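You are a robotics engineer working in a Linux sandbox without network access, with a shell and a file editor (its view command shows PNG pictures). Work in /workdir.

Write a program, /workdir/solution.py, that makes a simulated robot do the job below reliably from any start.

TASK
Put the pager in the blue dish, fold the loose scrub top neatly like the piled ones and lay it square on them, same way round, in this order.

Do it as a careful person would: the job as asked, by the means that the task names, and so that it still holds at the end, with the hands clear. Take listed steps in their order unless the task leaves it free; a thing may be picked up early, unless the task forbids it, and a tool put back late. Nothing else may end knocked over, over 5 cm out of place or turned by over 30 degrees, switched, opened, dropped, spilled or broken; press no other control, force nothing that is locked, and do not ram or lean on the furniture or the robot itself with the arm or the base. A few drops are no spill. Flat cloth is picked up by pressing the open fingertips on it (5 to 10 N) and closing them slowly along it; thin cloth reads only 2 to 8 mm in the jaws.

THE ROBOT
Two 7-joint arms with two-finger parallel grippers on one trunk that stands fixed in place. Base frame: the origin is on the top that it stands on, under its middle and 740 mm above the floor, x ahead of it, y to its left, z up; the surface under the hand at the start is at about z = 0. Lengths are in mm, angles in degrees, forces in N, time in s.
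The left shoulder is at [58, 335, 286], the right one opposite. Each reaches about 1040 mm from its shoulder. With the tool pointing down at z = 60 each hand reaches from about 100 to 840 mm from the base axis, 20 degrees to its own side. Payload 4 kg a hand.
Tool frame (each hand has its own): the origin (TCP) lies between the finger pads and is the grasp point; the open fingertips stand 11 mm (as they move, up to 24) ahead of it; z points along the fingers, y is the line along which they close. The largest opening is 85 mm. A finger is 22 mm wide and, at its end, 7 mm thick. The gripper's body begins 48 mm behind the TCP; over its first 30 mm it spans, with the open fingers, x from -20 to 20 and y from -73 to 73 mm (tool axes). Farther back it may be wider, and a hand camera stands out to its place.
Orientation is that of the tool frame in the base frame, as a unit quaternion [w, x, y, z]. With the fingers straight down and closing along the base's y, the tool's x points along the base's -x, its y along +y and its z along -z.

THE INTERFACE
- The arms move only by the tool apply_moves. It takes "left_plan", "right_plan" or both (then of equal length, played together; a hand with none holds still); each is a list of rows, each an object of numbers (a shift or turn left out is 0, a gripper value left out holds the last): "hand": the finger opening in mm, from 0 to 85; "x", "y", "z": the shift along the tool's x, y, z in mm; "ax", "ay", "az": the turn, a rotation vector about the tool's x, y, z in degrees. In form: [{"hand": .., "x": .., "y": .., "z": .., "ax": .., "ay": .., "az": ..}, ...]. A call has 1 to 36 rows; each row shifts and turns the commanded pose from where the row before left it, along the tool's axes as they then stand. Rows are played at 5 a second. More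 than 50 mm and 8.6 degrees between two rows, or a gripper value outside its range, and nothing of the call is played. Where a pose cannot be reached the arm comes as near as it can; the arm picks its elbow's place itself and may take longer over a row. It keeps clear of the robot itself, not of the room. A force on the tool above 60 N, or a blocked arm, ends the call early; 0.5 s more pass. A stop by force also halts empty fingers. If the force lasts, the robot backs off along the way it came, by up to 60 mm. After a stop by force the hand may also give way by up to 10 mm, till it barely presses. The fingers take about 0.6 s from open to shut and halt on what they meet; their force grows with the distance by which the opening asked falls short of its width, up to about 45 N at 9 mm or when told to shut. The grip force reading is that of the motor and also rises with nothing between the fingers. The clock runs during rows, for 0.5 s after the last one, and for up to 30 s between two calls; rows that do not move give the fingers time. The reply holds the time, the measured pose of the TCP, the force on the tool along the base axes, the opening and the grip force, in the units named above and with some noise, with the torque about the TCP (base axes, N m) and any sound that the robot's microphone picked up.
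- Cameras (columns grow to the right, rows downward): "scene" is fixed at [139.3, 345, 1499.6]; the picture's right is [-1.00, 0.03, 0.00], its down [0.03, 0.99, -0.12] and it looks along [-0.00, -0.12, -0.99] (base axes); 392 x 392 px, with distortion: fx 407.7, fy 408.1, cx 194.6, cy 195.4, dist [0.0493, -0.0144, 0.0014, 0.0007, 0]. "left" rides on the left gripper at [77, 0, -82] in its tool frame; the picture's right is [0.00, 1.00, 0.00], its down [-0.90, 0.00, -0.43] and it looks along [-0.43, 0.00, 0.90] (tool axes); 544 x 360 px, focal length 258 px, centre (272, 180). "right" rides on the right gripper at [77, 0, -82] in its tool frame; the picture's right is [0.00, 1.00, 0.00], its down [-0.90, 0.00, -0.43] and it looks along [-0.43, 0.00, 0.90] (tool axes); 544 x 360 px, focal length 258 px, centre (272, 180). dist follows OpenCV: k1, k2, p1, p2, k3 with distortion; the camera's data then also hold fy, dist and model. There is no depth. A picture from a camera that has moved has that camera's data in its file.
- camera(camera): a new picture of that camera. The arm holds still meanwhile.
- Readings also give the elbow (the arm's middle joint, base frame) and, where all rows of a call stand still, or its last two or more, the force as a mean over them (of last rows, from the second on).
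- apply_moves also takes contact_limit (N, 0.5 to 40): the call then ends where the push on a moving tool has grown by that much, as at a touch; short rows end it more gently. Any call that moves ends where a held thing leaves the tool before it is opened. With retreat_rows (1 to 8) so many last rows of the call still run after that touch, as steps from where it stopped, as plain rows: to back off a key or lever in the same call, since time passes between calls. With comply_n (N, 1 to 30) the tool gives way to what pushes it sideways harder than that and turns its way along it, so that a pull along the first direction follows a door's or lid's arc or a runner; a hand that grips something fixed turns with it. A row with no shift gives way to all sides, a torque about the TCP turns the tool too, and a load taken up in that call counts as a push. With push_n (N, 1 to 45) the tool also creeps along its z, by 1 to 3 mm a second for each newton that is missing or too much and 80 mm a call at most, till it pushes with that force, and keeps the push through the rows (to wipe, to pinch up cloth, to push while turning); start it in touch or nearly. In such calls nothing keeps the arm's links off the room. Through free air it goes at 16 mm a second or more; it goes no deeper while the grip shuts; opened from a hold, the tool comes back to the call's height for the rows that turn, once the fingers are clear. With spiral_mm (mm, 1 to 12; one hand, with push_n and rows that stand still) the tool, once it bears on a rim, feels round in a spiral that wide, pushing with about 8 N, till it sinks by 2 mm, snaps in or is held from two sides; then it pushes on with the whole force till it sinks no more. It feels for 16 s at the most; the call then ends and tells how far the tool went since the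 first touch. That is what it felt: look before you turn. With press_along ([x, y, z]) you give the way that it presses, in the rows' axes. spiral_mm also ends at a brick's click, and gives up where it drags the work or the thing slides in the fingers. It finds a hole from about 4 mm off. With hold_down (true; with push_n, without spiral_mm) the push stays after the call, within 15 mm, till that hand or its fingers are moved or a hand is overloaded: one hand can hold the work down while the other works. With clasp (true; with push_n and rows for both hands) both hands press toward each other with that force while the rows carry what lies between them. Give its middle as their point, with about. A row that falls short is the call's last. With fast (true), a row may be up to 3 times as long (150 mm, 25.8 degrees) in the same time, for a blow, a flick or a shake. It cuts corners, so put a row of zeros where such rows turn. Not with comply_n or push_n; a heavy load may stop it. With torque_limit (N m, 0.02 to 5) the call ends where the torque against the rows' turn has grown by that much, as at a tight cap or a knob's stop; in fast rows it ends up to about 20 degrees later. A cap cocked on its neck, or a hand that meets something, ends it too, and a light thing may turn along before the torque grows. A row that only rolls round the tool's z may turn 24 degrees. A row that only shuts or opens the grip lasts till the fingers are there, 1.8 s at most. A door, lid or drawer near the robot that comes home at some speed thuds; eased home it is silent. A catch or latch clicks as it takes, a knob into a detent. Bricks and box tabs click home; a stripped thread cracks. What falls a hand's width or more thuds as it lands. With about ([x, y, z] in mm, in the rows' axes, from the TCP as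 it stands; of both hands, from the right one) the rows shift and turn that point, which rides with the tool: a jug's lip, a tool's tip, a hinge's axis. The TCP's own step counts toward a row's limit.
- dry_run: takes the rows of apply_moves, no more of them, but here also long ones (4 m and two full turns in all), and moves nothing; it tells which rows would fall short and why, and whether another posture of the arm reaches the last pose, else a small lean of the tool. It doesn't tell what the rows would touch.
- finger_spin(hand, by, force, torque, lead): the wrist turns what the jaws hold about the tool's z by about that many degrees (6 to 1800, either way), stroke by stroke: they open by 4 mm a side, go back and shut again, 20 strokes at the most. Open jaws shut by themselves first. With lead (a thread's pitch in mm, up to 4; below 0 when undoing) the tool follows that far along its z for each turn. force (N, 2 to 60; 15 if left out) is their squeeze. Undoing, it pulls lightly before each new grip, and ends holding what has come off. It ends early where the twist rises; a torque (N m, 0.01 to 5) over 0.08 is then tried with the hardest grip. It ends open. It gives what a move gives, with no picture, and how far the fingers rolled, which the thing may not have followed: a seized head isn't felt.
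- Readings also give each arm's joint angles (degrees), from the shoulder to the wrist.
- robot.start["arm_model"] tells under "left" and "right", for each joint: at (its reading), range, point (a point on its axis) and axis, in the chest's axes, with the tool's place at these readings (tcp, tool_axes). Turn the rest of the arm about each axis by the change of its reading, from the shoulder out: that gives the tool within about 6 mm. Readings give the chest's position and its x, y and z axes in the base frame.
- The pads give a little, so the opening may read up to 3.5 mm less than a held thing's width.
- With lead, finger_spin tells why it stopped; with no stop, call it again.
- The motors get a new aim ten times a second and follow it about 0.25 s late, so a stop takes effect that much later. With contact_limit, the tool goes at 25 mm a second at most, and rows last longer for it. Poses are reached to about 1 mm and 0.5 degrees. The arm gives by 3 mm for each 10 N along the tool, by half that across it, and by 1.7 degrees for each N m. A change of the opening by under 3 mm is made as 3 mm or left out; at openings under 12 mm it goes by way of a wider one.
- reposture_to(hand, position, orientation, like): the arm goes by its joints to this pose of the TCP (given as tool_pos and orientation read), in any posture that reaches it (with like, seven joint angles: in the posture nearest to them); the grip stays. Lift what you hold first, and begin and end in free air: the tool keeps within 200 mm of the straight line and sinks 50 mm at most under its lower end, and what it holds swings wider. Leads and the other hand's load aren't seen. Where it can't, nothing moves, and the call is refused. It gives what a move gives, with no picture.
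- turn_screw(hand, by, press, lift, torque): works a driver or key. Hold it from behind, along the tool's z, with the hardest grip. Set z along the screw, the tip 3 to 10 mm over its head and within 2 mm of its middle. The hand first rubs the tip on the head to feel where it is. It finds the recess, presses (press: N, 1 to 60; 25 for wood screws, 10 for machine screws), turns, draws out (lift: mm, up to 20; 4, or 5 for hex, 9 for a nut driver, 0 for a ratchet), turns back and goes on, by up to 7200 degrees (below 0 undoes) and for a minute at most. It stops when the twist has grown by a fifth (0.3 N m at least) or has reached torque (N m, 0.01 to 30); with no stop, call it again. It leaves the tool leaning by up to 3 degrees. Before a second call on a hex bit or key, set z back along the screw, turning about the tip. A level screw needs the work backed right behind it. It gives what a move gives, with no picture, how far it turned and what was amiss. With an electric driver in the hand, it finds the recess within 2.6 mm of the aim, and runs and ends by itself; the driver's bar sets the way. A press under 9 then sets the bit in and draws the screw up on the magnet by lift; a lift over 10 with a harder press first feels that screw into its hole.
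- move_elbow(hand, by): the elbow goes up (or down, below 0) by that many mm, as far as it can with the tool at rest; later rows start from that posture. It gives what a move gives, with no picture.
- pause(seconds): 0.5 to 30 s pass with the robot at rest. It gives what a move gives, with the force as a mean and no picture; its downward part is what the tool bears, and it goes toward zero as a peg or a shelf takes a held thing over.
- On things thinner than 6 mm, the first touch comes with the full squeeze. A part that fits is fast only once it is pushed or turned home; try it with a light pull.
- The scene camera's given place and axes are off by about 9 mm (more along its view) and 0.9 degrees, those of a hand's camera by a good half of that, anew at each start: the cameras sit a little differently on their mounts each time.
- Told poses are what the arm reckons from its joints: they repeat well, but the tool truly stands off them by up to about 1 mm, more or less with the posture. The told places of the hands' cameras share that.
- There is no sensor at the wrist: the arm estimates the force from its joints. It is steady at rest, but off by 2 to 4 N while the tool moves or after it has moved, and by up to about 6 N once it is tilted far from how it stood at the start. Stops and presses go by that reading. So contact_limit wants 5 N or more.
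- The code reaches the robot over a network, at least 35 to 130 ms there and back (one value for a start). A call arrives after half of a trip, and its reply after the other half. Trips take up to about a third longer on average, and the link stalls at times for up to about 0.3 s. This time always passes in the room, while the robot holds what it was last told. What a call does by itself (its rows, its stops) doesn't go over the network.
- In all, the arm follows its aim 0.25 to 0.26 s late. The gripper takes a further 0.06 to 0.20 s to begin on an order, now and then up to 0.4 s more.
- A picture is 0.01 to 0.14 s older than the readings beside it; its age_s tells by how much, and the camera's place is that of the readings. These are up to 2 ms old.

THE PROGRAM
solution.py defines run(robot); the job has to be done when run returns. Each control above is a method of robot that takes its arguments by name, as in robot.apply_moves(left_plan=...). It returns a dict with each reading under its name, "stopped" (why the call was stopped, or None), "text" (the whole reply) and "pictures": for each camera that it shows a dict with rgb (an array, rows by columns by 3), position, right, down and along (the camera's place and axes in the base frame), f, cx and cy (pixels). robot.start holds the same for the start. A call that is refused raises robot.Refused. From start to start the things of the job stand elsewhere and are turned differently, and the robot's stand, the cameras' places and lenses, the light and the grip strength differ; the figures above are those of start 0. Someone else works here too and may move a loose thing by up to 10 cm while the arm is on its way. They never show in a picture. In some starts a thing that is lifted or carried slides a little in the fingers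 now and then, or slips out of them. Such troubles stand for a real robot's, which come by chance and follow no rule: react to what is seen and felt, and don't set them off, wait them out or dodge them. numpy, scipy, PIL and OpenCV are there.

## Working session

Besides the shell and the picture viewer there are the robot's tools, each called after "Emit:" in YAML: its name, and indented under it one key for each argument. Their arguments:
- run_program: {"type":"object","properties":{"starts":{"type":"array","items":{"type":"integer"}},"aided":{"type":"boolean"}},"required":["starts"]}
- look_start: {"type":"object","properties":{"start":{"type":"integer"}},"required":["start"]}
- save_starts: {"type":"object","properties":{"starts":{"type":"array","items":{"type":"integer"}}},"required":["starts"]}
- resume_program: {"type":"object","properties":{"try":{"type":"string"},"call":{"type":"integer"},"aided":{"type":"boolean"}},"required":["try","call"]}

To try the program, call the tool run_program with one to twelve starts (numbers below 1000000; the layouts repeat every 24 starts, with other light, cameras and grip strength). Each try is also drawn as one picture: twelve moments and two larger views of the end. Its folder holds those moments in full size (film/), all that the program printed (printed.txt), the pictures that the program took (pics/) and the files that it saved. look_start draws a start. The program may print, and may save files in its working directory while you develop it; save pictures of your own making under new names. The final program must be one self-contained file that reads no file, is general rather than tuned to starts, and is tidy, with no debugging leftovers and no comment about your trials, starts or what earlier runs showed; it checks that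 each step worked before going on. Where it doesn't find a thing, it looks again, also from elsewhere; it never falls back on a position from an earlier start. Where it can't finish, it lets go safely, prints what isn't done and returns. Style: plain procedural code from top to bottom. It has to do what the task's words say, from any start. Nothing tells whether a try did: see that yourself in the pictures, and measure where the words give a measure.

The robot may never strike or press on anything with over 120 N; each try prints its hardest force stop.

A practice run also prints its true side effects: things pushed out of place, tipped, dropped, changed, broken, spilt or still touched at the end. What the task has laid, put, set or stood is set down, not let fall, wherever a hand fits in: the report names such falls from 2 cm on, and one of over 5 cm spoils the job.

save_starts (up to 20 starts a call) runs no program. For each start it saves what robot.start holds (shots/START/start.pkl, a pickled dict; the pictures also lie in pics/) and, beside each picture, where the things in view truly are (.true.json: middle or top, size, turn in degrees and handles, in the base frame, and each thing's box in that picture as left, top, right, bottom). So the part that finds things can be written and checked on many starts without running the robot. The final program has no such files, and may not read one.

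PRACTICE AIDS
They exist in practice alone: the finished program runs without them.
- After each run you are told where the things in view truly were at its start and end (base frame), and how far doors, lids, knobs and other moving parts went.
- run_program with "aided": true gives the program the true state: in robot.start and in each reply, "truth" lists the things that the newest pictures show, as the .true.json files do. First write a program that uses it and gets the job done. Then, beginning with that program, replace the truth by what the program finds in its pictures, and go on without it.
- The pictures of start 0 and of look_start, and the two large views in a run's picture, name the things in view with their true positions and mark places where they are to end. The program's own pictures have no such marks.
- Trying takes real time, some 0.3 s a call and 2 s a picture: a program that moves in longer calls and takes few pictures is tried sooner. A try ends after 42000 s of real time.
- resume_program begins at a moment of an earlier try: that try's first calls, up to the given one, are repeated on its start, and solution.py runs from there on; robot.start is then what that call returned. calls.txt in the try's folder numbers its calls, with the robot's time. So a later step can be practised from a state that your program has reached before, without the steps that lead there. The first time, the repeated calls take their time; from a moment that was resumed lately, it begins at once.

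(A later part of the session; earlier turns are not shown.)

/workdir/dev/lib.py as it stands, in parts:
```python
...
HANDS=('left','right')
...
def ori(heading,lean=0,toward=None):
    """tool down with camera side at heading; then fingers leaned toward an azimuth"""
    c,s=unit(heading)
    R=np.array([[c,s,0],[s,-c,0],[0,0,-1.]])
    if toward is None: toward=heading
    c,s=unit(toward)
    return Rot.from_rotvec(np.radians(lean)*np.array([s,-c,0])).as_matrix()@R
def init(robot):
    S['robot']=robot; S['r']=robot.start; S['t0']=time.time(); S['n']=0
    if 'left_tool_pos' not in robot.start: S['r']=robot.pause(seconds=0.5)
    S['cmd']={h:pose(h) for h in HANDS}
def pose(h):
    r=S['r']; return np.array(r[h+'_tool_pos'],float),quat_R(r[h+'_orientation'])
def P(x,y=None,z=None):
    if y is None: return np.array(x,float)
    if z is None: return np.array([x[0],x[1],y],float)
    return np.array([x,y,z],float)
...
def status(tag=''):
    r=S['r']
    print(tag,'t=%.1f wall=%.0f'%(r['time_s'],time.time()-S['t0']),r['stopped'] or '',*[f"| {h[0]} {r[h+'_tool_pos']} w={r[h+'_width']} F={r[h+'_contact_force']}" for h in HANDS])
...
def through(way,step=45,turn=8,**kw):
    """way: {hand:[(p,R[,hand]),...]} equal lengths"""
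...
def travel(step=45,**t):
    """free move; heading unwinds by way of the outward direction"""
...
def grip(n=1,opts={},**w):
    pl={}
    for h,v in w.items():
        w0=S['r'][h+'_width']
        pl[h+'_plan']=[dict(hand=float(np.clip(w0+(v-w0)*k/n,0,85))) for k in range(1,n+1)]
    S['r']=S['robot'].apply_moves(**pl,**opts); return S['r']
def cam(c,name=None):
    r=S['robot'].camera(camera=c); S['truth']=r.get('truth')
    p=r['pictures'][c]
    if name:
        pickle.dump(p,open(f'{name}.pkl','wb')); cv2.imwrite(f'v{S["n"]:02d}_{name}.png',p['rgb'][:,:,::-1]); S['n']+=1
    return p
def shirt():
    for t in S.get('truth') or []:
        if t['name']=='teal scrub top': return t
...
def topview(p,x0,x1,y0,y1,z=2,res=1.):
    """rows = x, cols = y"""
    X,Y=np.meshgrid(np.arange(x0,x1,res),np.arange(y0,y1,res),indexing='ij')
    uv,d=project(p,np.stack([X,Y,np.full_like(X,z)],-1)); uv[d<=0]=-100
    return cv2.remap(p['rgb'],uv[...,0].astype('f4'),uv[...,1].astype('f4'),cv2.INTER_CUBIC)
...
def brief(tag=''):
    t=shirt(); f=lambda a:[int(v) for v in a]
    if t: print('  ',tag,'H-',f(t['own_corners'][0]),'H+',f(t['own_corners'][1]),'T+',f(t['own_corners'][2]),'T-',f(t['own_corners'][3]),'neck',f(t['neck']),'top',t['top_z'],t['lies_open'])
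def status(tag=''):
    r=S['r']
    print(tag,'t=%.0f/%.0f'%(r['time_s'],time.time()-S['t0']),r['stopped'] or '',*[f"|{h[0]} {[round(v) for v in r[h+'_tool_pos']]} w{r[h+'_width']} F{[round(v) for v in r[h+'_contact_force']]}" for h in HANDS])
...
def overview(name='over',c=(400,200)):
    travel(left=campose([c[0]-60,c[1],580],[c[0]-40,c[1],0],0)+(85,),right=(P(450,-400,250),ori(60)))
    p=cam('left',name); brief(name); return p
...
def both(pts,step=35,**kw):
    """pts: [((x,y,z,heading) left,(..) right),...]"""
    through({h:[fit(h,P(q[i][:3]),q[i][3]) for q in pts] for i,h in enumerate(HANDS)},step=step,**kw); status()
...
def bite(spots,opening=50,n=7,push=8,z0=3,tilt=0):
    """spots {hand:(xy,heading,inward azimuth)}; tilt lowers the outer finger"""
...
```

View /workdir/dev/t.png

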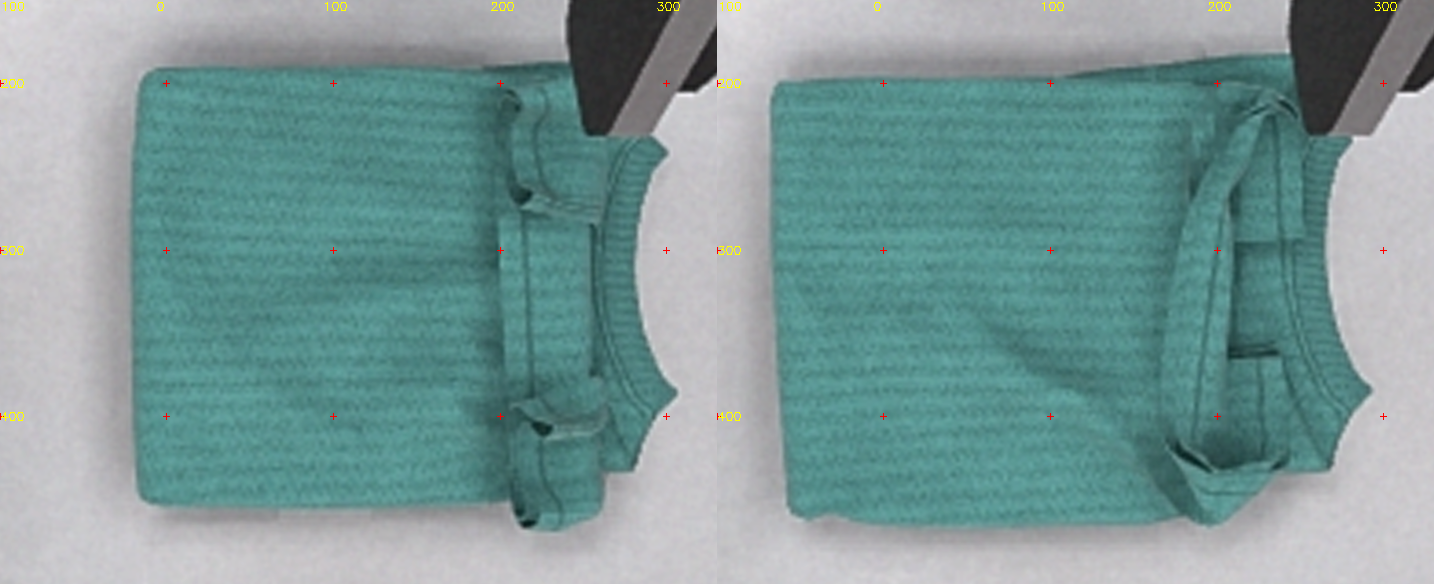

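```bash
cd /workdir; ls; ls runs | tail -8
```

```text
dev
pics
runs
shots
solution.py
start0
013_start0
013_start72
014_start0
015_start0
016_start0
016_start2
017_start0
018_start0
```

```bash
cd /workdir; cat dev/lib.py; echo ------; cat solution.py; echo -----; cat dev/exp_route3.py
```

```text
import time, pickle
import numpy as np, cv2
from scipy.spatial.transform import Rotation as Rot
np.set_printoptions(precision=1,suppress=True,linewidth=200)
S={}
HANDS=('left','right')
SH={'left':np.array([58,335,286.]),'right':np.array([58,-335,286.])}
def quat_R(q): return Rot.from_quat([q[1],q[2],q[3],q[0]]).as_matrix()
def R_quat(R):
    q=Rot.from_matrix(R).as_quat(); return [float(q[3]),float(q[0]),float(q[1]),float(q[2])]
def unit(a): return np.array([np.cos(np.radians(a)),np.sin(np.radians(a))])
def az(v): return np.degrees(np.arctan2(v[1],v[0]))
def wrap(a): return (a+180)%360-180
def ori(heading,lean=0,toward=None):
    """tool down with camera side at heading; then fingers leaned toward an azimuth"""
    c,s=unit(heading)
    R=np.array([[c,s,0],[s,-c,0],[0,0,-1.]])
    if toward is None: toward=heading
    c,s=unit(toward)
    return Rot.from_rotvec(np.radians(lean)*np.array([s,-c,0])).as_matrix()@R
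def init(robot):
    S['robot']=robot; S['r']=robot.start; S['t0']=time.time(); S['n']=0
    if 'left_tool_pos' not in robot.start: S['r']=robot.pause(seconds=0.5)
    S['cmd']={h:pose(h) for h in HANDS}
def pose(h):
    r=S['r']; return np.array(r[h+'_tool_pos'],float),quat_R(r[h+'_orientation'])
def P(x,y=None,z=None):
    if y is None: return np.array(x,float)
    if z is None: return np.array([x[0],x[1],y],float)
    return np.array([x,y,z],float)
def seg(a,b,n):
    rv=Rot.from_matrix(a[1].T@b[1]).as_rotvec()
    return [(a[0]+(b[0]-a[0])*k/n,a[1]@Rot.from_rotvec(rv*k/n).as_matrix()) for k in range(1,n+1)]
def to_rows(a,path):
    out=[]
    for b in path:
        d=a[1].T@(b[0]-a[0]); w=np.degrees(Rot.from_matrix(a[1].T@b[1]).as_rotvec())
        r=dict(x=d[0],y=d[1],z=d[2],ax=w[0],ay=w[1],az=w[2])
        if len(b)>2 and b[2] is not None: r['hand']=b[2]
        out.append({k:round(float(v),3) for k,v in r.items()}); a=b
    return out
def status(tag=''):
    r=S['r']
    print(tag,'t=%.1f wall=%.0f'%(r['time_s'],time.time()-S['t0']),r['stopped'] or '',*[f"| {h[0]} {r[h+'_tool_pos']} w={r[h+'_width']} F={r[h+'_contact_force']}" for h in HANDS])
def play(paths,**kw):
    n=len(next(iter(paths.values())))
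    for i in range(0,n,36):
        pl={h+'_plan':to_rows(pose(h) if kw.get('measured',True) else S['cmd'][h],p[i:i+36]) for h,p in paths.items()}
        S['r']=S['robot'].apply_moves(**pl,**{k:v for k,v in kw.items() if k!='measured'})
        for h,p in paths.items(): S['cmd'][h]=p[min(i+36,n)-1][:2]
        if S['r']['stopped']: break
    for h,p in paths.items():
        e=np.linalg.norm(pose(h)[0]-p[-1][0]); a=np.degrees(Rot.from_matrix(pose(h)[1].T@p[-1][1]).magnitude())
        if (e>4 or a>2) and not kw.get('push_n') and not kw.get('contact_limit'): print('   SHORT',h,round(e,1),round(a,1),S['r'][h+'_joint angles'])
    return S['r']
def through(way,step=45,turn=8,**kw):
    """way: {hand:[(p,R[,hand]),...]} equal lengths"""
    cur={h:pose(h) for h in way}; paths={h:[] for h in way}
    for k in range(len(next(iter(way.values())))):
        n=1
        for h in way:
            b=way[h][k]; R=cur[h][1] if b[1] is None else b[1]
            n=max(n,np.linalg.norm(P(b[0])-cur[h][0])/step,np.degrees(Rot.from_matrix(cur[h][1].T@R).magnitude())/turn)
        n=int(np.ceil(n))
        for h in way:
            b=way[h][k]; t=(P(b[0]),cur[h][1] if b[1] is None else b[1])
            paths[h]+=[q+(b[2] if len(b)>2 else None,) for q in seg(cur[h],t,n)]; cur[h]=t
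    return play(paths,**kw)
def go(step=45,turn=8,opts={},**t): return through({h:[v] for h,v in t.items()},step,turn,**opts)
def heading_of(R):
    z=R[:,2]; ax=np.cross(z,[0,0,-1.]); s=np.linalg.norm(ax)
    if s>1e-6: R=Rot.from_rotvec(ax/s*np.arctan2(s,-z[2])).as_matrix()@R
    return az(R[:,0])
def lean_of(R):
    z=R[:,2]; return np.degrees(np.arccos(np.clip(-z[2],-1,1)))*z[:2]/max(1e-9,np.linalg.norm(z[:2]))
def travel(step=45,**t):
    """free move; heading unwinds by way of the outward direction"""
    info={};n=1
    for h,b in t.items():
        p0,R0=pose(h); p1=P(b[0]); R1=b[1]
        a0=az(p0-SH[h]); a1=a0+wrap(az(p1-SH[h])-a0)
        j7=S['r'][h+'_joint angles'][6]*(-1 if h=='left' else 1)
        j5=0
        rel0=wrap(heading_of(R0)-a0)
        if abs(rel0)>120 and rel0*j7<0: rel0+=360*np.sign(j7)
        h0=a0+rel0; h1=a1+wrap(heading_of(R1)-a1)
        l0,l1=lean_of(R0),lean_of(R1)
        info[h]=(p0,p1,h0,h1,l0,l1,b[2] if len(b)>2 else None)
        n=max(n,np.linalg.norm(p1-p0)/step,np.hypot(h1-h0,np.linalg.norm(l1-l0))/7.5)
    n=int(np.ceil(n)); paths={}
    for h,(p0,p1,h0,h1,l0,l1,w) in info.items():
        paths[h]=[]
        for k in range(1,n+1):
            s=k/n; l=l0+(l1-l0)*s
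            paths[h].append((p0+(p1-p0)*s,ori(h0+(h1-h0)*s,np.linalg.norm(l),az(l)),w))
    return play(paths)
def grip(n=1,opts={},**w):
    pl={}
    for h,v in w.items():
        w0=S['r'][h+'_width']
        pl[h+'_plan']=[dict(hand=float(np.clip(w0+(v-w0)*k/n,0,85))) for k in range(1,n+1)]
    S['r']=S['robot'].apply_moves(**pl,**opts); return S['r']
def cam(c,name=None):
    r=S['robot'].camera(camera=c); S['truth']=r.get('truth')
    p=r['pictures'][c]
    if name:
        pickle.dump(p,open(f'{name}.pkl','wb')); cv2.imwrite(f'v{S["n"]:02d}_{name}.png',p['rgb'][:,:,::-1]); S['n']+=1
    return p
def shirt():
    for t in S.get('truth') or []:
        if t['name']=='teal scrub top': return t
def pshirt():
    t=shirt()
    if t: print('  shirt',{k:v for k,v in t.items() if k not in('name',)})
def project(p,X):
    d=np.asarray(X,float)-p['position']; z=d@p['along']; x=d@p['right']/z; y=d@p['down']/z
    if 'dist' in p:
        k1,k2,p1,p2,k3=p['dist']; r2=x*x+y*y; f=1+k1*r2+k2*r2*r2+k3*r2**3
        x,y=x*f+2*p1*x*y+p2*(r2+2*x*x),y*f+p1*(r2+2*y*y)+2*p2*x*y
    return np.stack([p['f']*x+p['cx'],p.get('fy',p['f'])*y+p['cy']],-1),z
def topview(p,x0,x1,y0,y1,z=2,res=1.):
    """rows = x, cols = y"""
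    X,Y=np.meshgrid(np.arange(x0,x1,res),np.arange(y0,y1,res),indexing='ij')
    uv,d=project(p,np.stack([X,Y,np.full_like(X,z)],-1)); uv[d<=0]=-100
    return cv2.remap(p['rgb'],uv[...,0].astype('f4'),uv[...,1].astype('f4'),cv2.INTER_CUBIC)
def campose(c,target,heading):
    """tool pose whose camera stands at c and looks at target; heading = azimuth of picture's up side"""
    al=P(target)-P(c); al/=np.linalg.norm(al)
    up=np.append(unit(heading),0) if heading is not None else np.array([0,0,1.])
    dn=-(up-al*(up@al)); dn/=np.linalg.norm(dn); rt=np.cross(dn,al)
    T=np.array([[0,1,0],[-.903,0,-.43],[-.43,0,.903]]).T
    R=np.stack([rt,dn,al],1)@np.linalg.inv(T); R=Rot.from_matrix(R).as_matrix()
    return P(c)-R@np.array([77,0,-82.]),R

def arm_cost(h,p,t):
    """t: (N,3) tool directions -> penalty"""
    W=P(p)-309*t-SH[h]; d=np.linalg.norm(W,axis=1); r=np.hypot(W[:,0],W[:,1])
    dd=np.clip(d,150,733); el=np.arctan2(W[:,2],r)
    fe=el-np.arccos(np.clip((314**2+dd**2-420**2)/(2*314*dd),-1,1))
    f=np.stack([np.cos(fe)*W[:,0]/r,np.cos(fe)*W[:,1]/r,np.sin(fe)],1)
    j6=np.degrees(np.arccos(np.clip((f*t).sum(1),-1,1)))
    pos=lambda a:np.maximum(a,0)
    return (pos(d-705)*3)**2+(pos(275-d)*3)**2+(pos(j6-106)*10)**2+(pos(150-r)*1)**2
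_g=np.arange(-90,91,2.); LG=np.stack(np.meshgrid(_g,_g),-1).reshape(-1,2); LG=LG[np.hypot(*LG.T)<=90]
def lean_dirs(L):
    a=np.radians(np.hypot(*L.T)); n=L/np.maximum(np.hypot(*L.T),1e-9)[:,None]
    return np.column_stack([n*np.sin(a)[:,None],-np.cos(a)])
def fit(h,p,heading,pref=(0,0),level=False,w=None):
    L=LG if not level else np.arange(-70,71,1.)[:,None]*unit(heading)
    c=arm_cost(h,p,lean_dirs(L))+((L-pref)**2).sum(1)
    l=L[np.argmin(c)]
    return (P(p),ori(heading,np.hypot(*l),az(l)),w)
def tipz(R): 
    """TCP height at which nearly shut fingertips touch"""
    return 23*-R[2,2]+11*abs(R[2,0])
def pinch(spots,opening=36,n=6,push=7,z0=3):
    """spots {hand:(xy,heading)}; fingertips' middle lands on xy"""
    T={}
    for h,(xy,hd) in spots.items():
        R=fit(h,P(xy,22),hd,level=True)[1]
        T[h]=(P(np.array(xy)-20*R[:2,2],z0+tipz(R)),R)
    travel(**{h:(p+[0,0,60],R,opening) for h,(p,R) in T.items()})
    go(step=25,**{h:(p+[0,0,6],R) for h,(p,R) in T.items()})
    pl={h+'_plan':[dict(hand=opening)]*3+[dict(hand=opening*(1-k/n)) for k in range(1,n+1)]+[dict(hand=0)] for h in T}
    S['r']=S['robot'].apply_moves(**pl,push_n=push); status('pinch')
def joints(): print('   J',S['r']['left_joint angles'],S['r']['right_joint angles'])
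def pager_truth():
    T={t['name']:t for t in S['robot'].start['truth']}
    pg,ds=T['pager'],T['blue dish']
    hd=wrap(pg['yaw']*2+120)/2-60
    travel(left=(P(380,300,250),ori(0),70),right=(P(400,-350,250),ori(0)))
    travel(left=(P(pg['centre'][:2],120),ori(hd)))
    go(left=(P(pg['centre'][:2],24),None)); grip(1,left=40); go(left=(P(pg['centre'][:2],120),None)); status('pager')
    hd=wrap(ds['yaw']*2-120)/2+60
    travel(left=(P(380,300,150),ori(0)))
    travel(left=(P(ds['centre'][:2],120),ori(hd)))
    go(left=(P(ds['centre'][:2],29),None)); grip(1,left=62); go(left=(P(ds['centre'][:2],150),None)); status('dish')
import os
def variant():
    os.makedirs('/workdir/dev/var',exist_ok=True)
    for k in range(100):
        try: os.mkdir(f'/workdir/dev/var/{k}'); print('variant',k); return k
        except FileExistsError: pass
def brief(tag=''):
    t=shirt(); f=lambda a:[int(v) for v in a]
    if t: print('  ',tag,'H-',f(t['own_corners'][0]),'H+',f(t['own_corners'][1]),'T+',f(t['own_corners'][2]),'T-',f(t['own_corners'][3]),'neck',f(t['neck']),'top',t['top_z'],t['lies_open'])
def status(tag=''):
    r=S['r']
    print(tag,'t=%.0f/%.0f'%(r['time_s'],time.time()-S['t0']),r['stopped'] or '',*[f"|{h[0]} {[round(v) for v in r[h+'_tool_pos']]} w{r[h+'_width']} F{[round(v) for v in r[h+'_contact_force']]}" for h in HANDS])
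def pinch(spots,opening=36,n=6,push=7,z0=1.5):
    T={}
    for h,(xy,hd) in spots.items():
        R=fit(h,P(xy,22),hd,level=True)[1]
        T[h]=(P(np.array(xy)-20*R[:2,2],z0+tipz(R)),R)
    travel(**{h:(p+[0,0,70],R,opening) for h,(p,R) in T.items()})
    through({h:[(p+[0,0,10],R),(p+[0,0,4],R),(p,R)] for h,(p,R) in T.items()},step=30); status('down')
    pl={h+'_plan':[dict(hand=opening*(1-k/n)) for k in range(0,n+1)]+[dict(hand=0)] for h in T}
    S['r']=S['robot'].apply_moves(**pl,push_n=push); status('pinch')
def overview(name='over',c=(400,200)):
    travel(left=campose([c[0]-60,c[1],580],[c[0]-40,c[1],0],0)+(85,),right=(P(450,-400,250),ori(60)))
    p=cam('left',name); brief(name); return p
def fold_under(L,Rr,d,lift=245,back=200,end=0,step=35,zend=32):
    """d: unit xy from fold line toward body"""
    L,Rr,d=np.array(L,float),np.array(Rr,float),np.array(d,float)
    hd=az(L-Rr); e=unit(hd)
    pinch({'left':(L,hd),'right':(Rr,hd)})
    pts=[(20,60),(back,lift+24)]
    W=lambda pts:{h:[fit(h,P(q+d*s,z),hd) for s,z in pts] for h,q in (('left',L+2*e),('right',Rr-2*e))}
    through(W(pts),step=step); status('up'); cam('scene','up'); cam('right','up_r'); brief()
    through(W([(end+25,zend+6),(end,zend)]),step=step); status('laid'); cam('right','laid_r')
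    grip(1,left=30,right=30)
    go(left=(pose('left')[0]+P(-10*d,70),None),right=(pose('right')[0]+P(-10*d,70),None))
def rigid(A,B):
    A,B=np.array(A,float),np.array(B,float); a,b=A-A.mean(0),B-B.mean(0)
    t=np.degrees(np.arctan2((a[:,0]*b[:,1]-a[:,1]*b[:,0]).sum(),(a*b).sum())); c,s=unit(t); R=np.array([[c,-s],[s,c]])
    return (lambda p:R@(np.array(p,float)-A.mean(0))+B.mean(0)),t
def from0(t):
    return rigid([(579,374),(370,-76),(387,-66),(279,303),(513,298)],[c[:2] for c in t['own_corners']]+[t['neck'][:2]])
def both(pts,step=35,**kw):
    """pts: [((x,y,z,heading) left,(..) right),...]"""
    through({h:[fit(h,P(q[i][:3]),q[i][3]) for q in pts] for i,h in enumerate(HANDS)},step=step,**kw); status()
def letgo(w=36,d=(0,0,80)):
    grip(1,left=w,right=w); go(left=(pose('left')[0]+d,None),right=(pose('right')[0]+d,None))
def bite(spots,opening=50,n=7,push=8,z0=3,tilt=0):
    """spots {hand:(xy,heading,inward azimuth)}; tilt lowers the outer finger"""
    T={}
    for h,(xy,hd,inw) in spots.items():
        R=fit(h,P(xy,22),hd,level=True)[1]; c,s=unit(inw)
        R=Rot.from_rotvec(np.radians(tilt)*np.array([s,-c,0])).as_matrix()@R
        T[h]=(P(np.array(xy)-20*R[:2,2],z0+tipz(R)),R)
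    travel(**{h:(p+[0,0,70],R,opening) for h,(p,R) in T.items()})
    through({h:[(p+[0,0,10],R),(p+[0,0,4],R),(p,R)] for h,(p,R) in T.items()},step=30); status('down')
    pl={h+'_plan':[dict(hand=opening*(1-k/n)) for k in range(0,n+1)]+[dict(hand=0)] for h in T}
    S['r']=S['robot'].apply_moves(**pl,push_n=push); status('bite')
------
import sys; sys.path.insert(0,'/workdir/dev')
from lib import *
def run(robot):
    init(robot)
    travel(left=(P(325,380,120),ori(0),0),right=(P(330,-200,230),ori(180)))
    go(left=(P(325,380,45),None)); go(step=10,left=(P(325,380,30),None)); status(); go(step=15,left=(P(325,412,30),None)); go(left=(P(325,412,120),None))
    overview('strip',(380,200)); t=shirt(); yh=(t['own_corners'][0][1]+t['own_corners'][1][1])/2
    L=np.array([457-13,yh+13]); R=np.array([195+4,yh+20])
    travel(left=(P(L,230),ori(45)),right=(P(R,230),ori(0)))
    bite({'left':(L,45,135),'right':(R,0,90)},opening=48,tilt=5)
    cam('left','l');cam('right','r')
    W=lambda pts:[((L[0]-16,y,h+24,30),(R[0]+2,y,h+24,0)) for y,h in pts]
    both(W([(-70,80),(-40,200),(-120,260),(-230,260)])); cam('left','l'); cam('right','r'); brief()
    y0=shirt()['neck'][1]+20
    both(W([(y0-s,h) for s,h in [(380,280),(300,265),(200,200),(130,110),(97,18)]])); cam('left','l'); cam('right','r'); brief()
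    letgo(50,(0,15,80))
    overview('packet',(380,60)); t=shirt(); print(t)
-----
import sys; sys.path.insert(0,'/workdir/dev')
from lib import *
def run(robot):
    init(robot); var=variant()
    m,a=from0([t for t in robot.start['truth'] if t['name']=='teal scrub top'][0])
    pager_truth()
    travel(left=(P(450,200,150),ori(-20)),right=campose([400,-60,330],[380,0,0],120))
    pinch({'left':(m((472,108)),-20+a)})
    go(step=35,left=fit('left',P(m((450,190)),220),20)); status()
    cam('right','r'); brief()
    c=np.array(shirt()['own_corners'][1][:2])+[-11,30]
    pinch({'right':(c,154+a)},z0=-1)
    both([((440,300,330,45),(400,-46,250,130)),((420,420,500,70),(410,-80,500,100)),((400,480,600,70),(400,-105,630,90))])
    both([((x,480,z,70),(x,-105,z+30,90)) for x,z in [(290,570),(170,450)]]+[((x,480,z,70),(x+35,-105,z,90)) for x,z in [(280,340),(575,40)]])
    letgo(40,(10,0,100))
    overview('up'); t=shirt()
    n=np.array(t['neck'][:2]); hm=(np.array(t['own_corners'][0][:2])+t['own_corners'][1][:2])/2; ev=(hm-n)/np.linalg.norm(hm-n); eu=np.array([-ev[1],ev[0]])
    print('len',np.linalg.norm(hm-n),ev,eu)
    A=n+134*eu+40*ev; B=hm+134*eu-22*ev; hd=az(-ev)
    pinch({'left':(A,hd),'right':(B,hd)})
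    yl,yr=A[1]+1,A[1]-np.linalg.norm(A-B)-1
    both([((x,yl,z,90),(x,yr,z,90)) for x,z in [(520,100),(500,540),(650,520),(650,400)]])
    cam('scene','hang'); brief()
    both([((x,yl,z,90),(x,yr,z,90)) for x,z in [(450,300),(260,110),(190,33)]])
    letgo(36,(-8,0,80))
    overview('down'); t=shirt()
    n=np.array(t['neck'][:2]); H=np.array(t['own_corners'][0][:2])
    hm=H-248*np.array([1,0]); ev=(hm-n)/np.linalg.norm(hm-n); eu=np.array([-ev[1],ev[0]]); print(ev,eu)
    A=n+268*eu+100*ev; B=H-22*eu-22*ev; hd=az(-ev)
    pinch({'left':(A,hd),'right':(B,hd)},z0=0)
    arc=lambda C,r,t:tuple(C-eu*r*(1-np.cos(np.radians(t)))*1.0)+(24+(r-18)*np.sin(np.radians(t))+(10 if t>170 else 0),90)
    pts=[]
    for t_ in (30,60,90,120,150,180):
        q=[]
        for C,r in ((A,268-143),(B,226-143)):
            k=r-18; s,c_=np.sin(np.radians(t_)),np.cos(np.radians(t_))
            q.append(tuple(C-eu*(r-k*c_))+(24+k*s*.9+(12 if t_>170 else 5),90))
        pts.append(q)
    both(pts,step=25)
    letgo(36,(0,0,80))
    overview('strip'); status()
```

```bash
cd /workdir; ls runs/018_start0 runs/018_start0/pics | head -60; cat dev/last.sh; cat dev/grid.py; cat dev/tile.py; cat runs/018_start0/printed.txt
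```

```text
runs/018_start0:
calls.txt
film
film.png
l.pkl
packet.pkl
pics
printed.txt
r.pkl
solution.py
strip.pkl
v00_strip.png
v01_l.png
v02_r.png
v03_l.png
v04_r.png
v05_l.png
v06_r.png
v07_packet.png

runs/018_start0/pics:
063_left.json
063_left.png
071_left.json
071_left.png
078_left.json
078_left.png
079_right.json
079_right.png
081_left.json
081_left.png
082_right.json
082_right.png
085_left.json
085_left.png
086_right.json
086_right.png
090_left.json
090_left.png
#!/bin/bash
# usage: last.sh cols scale [pattern]
d=$(ls -d /workdir/runs/*/ | tail -1); echo $d
python3 /workdir/dev/tile.py /workdir/dev/t.png $1 $2 $d${3:-v*}.png
import sys,pickle,json; sys.path.insert(0,'/workdir/dev')
from lib import *
def load(f):
    if f.endswith('.pkl'): return pickle.load(open(f,'rb'))
    p={k:(np.array(v) if isinstance(v,list) else v) for k,v in json.load(open(f[:-4]+'.json')).items()}
    p['rgb']=cv2.imread(f)[:,:,::-1].copy(); return p
def grid(p,x0,x1,y0,y1,z=3,res=1.,gain=None,step=100):
    im=topview(p,x0,x1,y0,y1,z,res).astype('f4')
    im=np.clip(im*(gain or 200/np.percentile(im,90)),0,255).astype('u1')[:,:,::-1].copy()
    for x in range(int(np.ceil(x0/step))*step,int(x1),step):
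        for y in range(int(np.ceil(y0/step))*step,int(y1),step):
            cv2.drawMarker(im,(int((y-y0)/res),int((x-x0)/res)),(0,0,255),cv2.MARKER_CROSS,7,1)
        cv2.putText(im,str(x),(0,int((x-x0)/res)+4),0,.4,(0,255,255),1)
    for y in range(int(np.ceil(y0/step))*step,int(y1),step): cv2.putText(im,str(y),(int((y-y0)/res)-10,10),0,.4,(0,255,255),1)
    return im
if __name__=='__main__':
    a=[float(v) for v in sys.argv[1].split(',')]
    ims=[grid(load(f),*a) for f in sys.argv[2:]]
    if len(ims)>2:
        if len(ims)%2: ims.append(ims[0]*0)
        o=np.vstack([np.hstack(ims[i:i+2]) for i in range(0,len(ims),2)])
    else: o=np.hstack(ims)
    cv2.imwrite('/workdir/dev/t.png',o)
import sys,cv2,numpy as np
out=sys.argv[1];cols=int(sys.argv[2]);sc=float(sys.argv[3])
ims=[cv2.imread(f) for f in sys.argv[4:]]
ims=[cv2.resize(i,None,fx=sc,fy=sc,interpolation=cv2.INTER_CUBIC if sc>1 else cv2.INTER_AREA) for i in ims]
H=max(i.shape[0] for i in ims);W=max(i.shape[1] for i in ims)
R=(len(ims)+cols-1)//cols
o=np.zeros((R*H,cols*W,3),np.uint8)
for k,i in enumerate(ims):
    y,x=k//cols*H,k%cols*W
    o[y:y+i.shape[0],x:x+i.shape[1]]=i
    cv2.putText(o,sys.argv[4+k].split('/')[-1][:-4],(x+3,y+14),0,0.45,(0,0,255),1)
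cv2.imwrite(out,o)
 t=123/44  |l [326, 380, 30] w0.0 F[0, -2, 3] |r [330, -200, 230] w36.0 F[1, 0, 2]
   strip H- [359, -114, 21] H+ [287, -114, 21] T+ [410, 437, 6] T- [420, 456, 18] neck [310, 550, 2] top 30.0 0.5
down t=137/148  |l [445, -102, 27] w48.0 F[0, -2, 0] |r [200, -96, 26] w48.0 F[0, 2, 1]
bite t=146/332  |l [445, -102, 27] w3.6 F[-2, -1, 8] |r [201, -94, 26] w4.3 F[1, 1, 8]
   SHORT left 4.3 0.2 [48.5, 51.1, -28.5, 36.2, 23.1, 88.7, -94.9]
 t=150/420  |l [429, -228, 280] w3.6 F[-1, 0, 2] |r [200, -231, 281] w4.3 F[1, 1, 1]
    H- [362, -250, 271] H+ [283, -251, 284] T+ [406, 152, 5] T- [416, 170, 17] neck [307, 269, 2] top 284.0 0.39
 t=155/542  |l [426, 191, 40] w3.6 F[-1, -2, 3] |r [201, 191, 40] w4.3 F[0, 1, 1]
    H- [362, 223, 38] H+ [275, 189, 55] T+ [405, 153, 5] T- [414, 171, 7] neck [307, 269, 2] top 55.0 0.26
   packet H- [362, 238, 16] H+ [284, 250, 4] T+ [405, 153, 5] T- [414, 170, 10] neck [307, 269, 2] top 44.0 0.27
{'name': 'teal scrub top', 'centre': [330.0, 92.0, 12.0], 'corners': [[457.0, -57.0, 19.0], [432.0, 271.0, 5.0], [180.0, 251.0, 14.0], [199.0, -65.0, 16.0]], 'top_z': 44.0, 'own_corners': [[362.0, 238.0, 16.0], [284.0, 250.0, 4.0], [405.0, 153.0, 5.0], [414.0, 170.0, 10.0]], 'lies_open': 0.27, 'neck': [307.0, 269.0, 2.0]}
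```

View /workdir/dev/t.png

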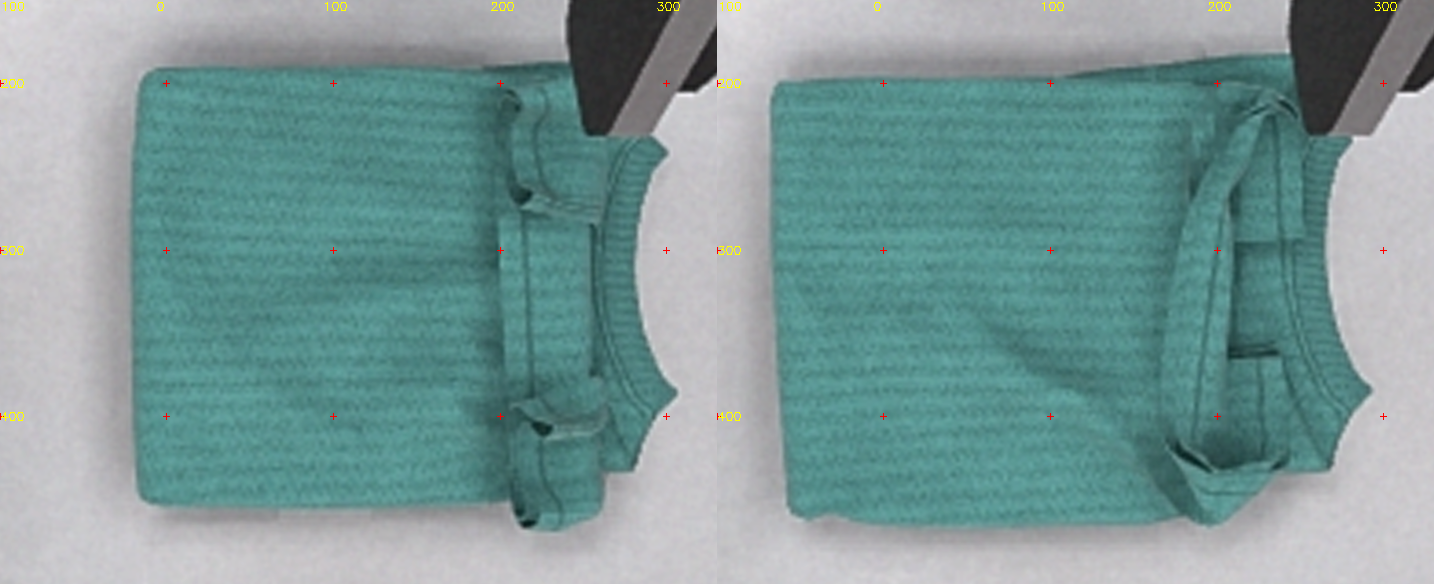

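View /workdir/start0/pics/000_scene.png

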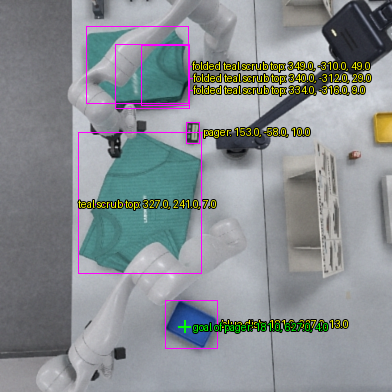

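```bash
cd /workdir; tail -26 runs/018_start0/calls.txt | cut -c1-150; python3 dev/grid.py 100,560,-220,620,6,0.7 runs/018_start0/strip.pkl
```

```text
41 113.5 s apply_moves
42 116.8 s apply_moves
43 116.9 s camera
44 120.9 s apply_moves
45 122.0 s apply_moves
46 123.0 s apply_moves
47 124.3 s apply_moves
48 125.3 s apply_moves
49 129.3 s apply_moves
50 129.4 s camera
51 134.3 s apply_moves
52 135.6 s apply_moves
53 137.0 s apply_moves
54 146.1 s apply_moves
55 146.2 s camera
56 146.4 s camera
57 149.8 s apply_moves
58 149.9 s camera
59 150.1 s camera
60 154.7 s apply_moves
61 154.8 s camera
62 154.9 s camera
63 156.5 s apply_moves
64 157.5 s apply_moves
65 161.3 s apply_moves
66 161.4 s camera
```

View /workdir/dev/t.png

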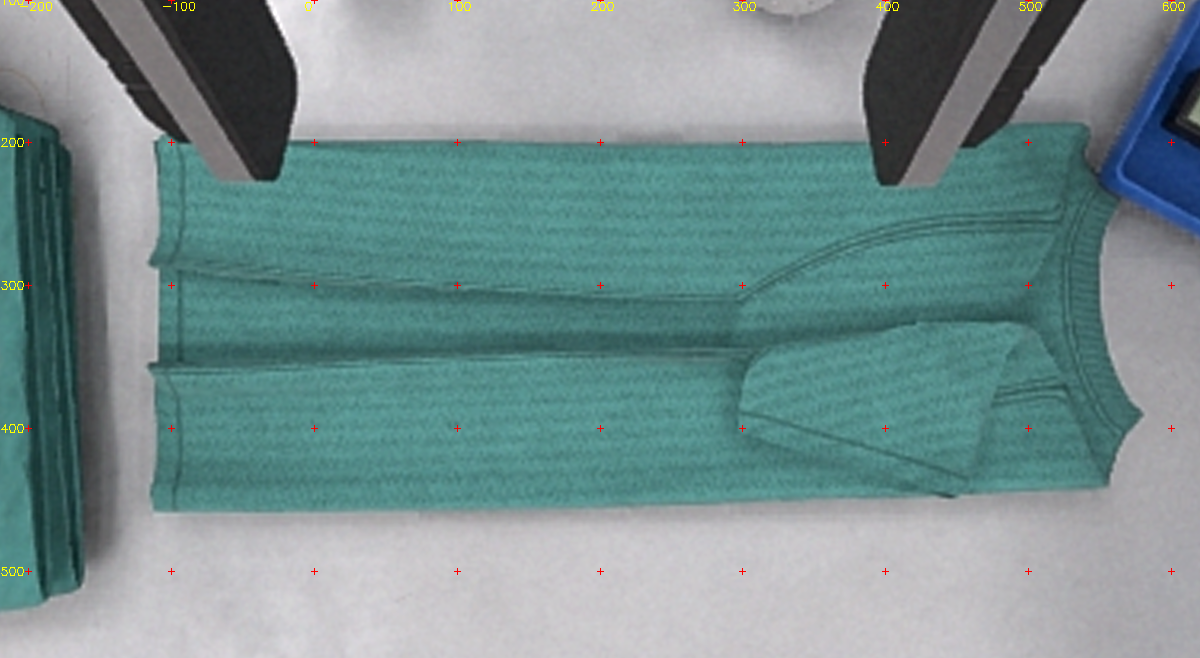

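```bash
cd /workdir; cp solution.py dev/exp_cross2.py; cat >> dev/lib.py <<'EOF'
def teal(rgb):
    f=cv2.GaussianBlur(rgb.astype('f4'),(0,0),.8)+1; r,g,b=f[...,0],f[...,1],f[...,2]
    return ((g-r)/(g+r)>.13)&(b<1.3*g)&(g>25)
def cloth_pts(p,x0=100,x1=620,y0=-160,y1=620,z=6,res=1.):
    m=teal(topview(p,x0,x1,y0,y1,z,res)).astype('u1'); m=cv2.morphologyEx(m,cv2.MORPH_OPEN,np.ones((3,3),'u1'))
    n,l,st,_=cv2.connectedComponentsWithStats(m); k=1+np.argmax(st[1:,4])
    return np.argwhere(l==k)*res+[x0,y0]
EOF
cat > solution.py <<'EOF'
import sys; sys.path.insert(0,'/workdir/dev')
from lib import *
def run(robot):
    init(robot)
    yh=-111
    L=np.array([458-5,yh+14]); R=np.array([198+5,yh+16])
    travel(left=(P(L,230),ori(0)),right=(P(R,230),ori(0)))
    bite({'left':(L,0,90),'right':(R,0,90)},opening=42,tilt=5,n=6)
    cam('left','l');cam('right','r')
    W=lambda pts:[((L[0]-8,y,h+24,0),(R[0]-4,y,h+24,0)) for y,h in pts]
    both(W([(-70,80),(-40,200),(-120,260),(-230,260)])); cam('left','l'); cam('right','r'); brief()
    y0=shirt()['neck'][1]+20
    both(W([(y0-s,h) for s,h in [(380,280),(300,265),(200,200),(135,110),(100,18)]])); cam('left','l'); cam('right','r'); brief()
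    grip(1,left=36,right=36)
    through({h:[(pose(h)[0]+d,None) for d in ([0,0,-3],[0,50,-3],[0,60,80])] for h in HANDS},step=15); status('comb')
    overview('packet',(400,130)); t=shirt(); brief()
EOF
```

```text
(no output)
```

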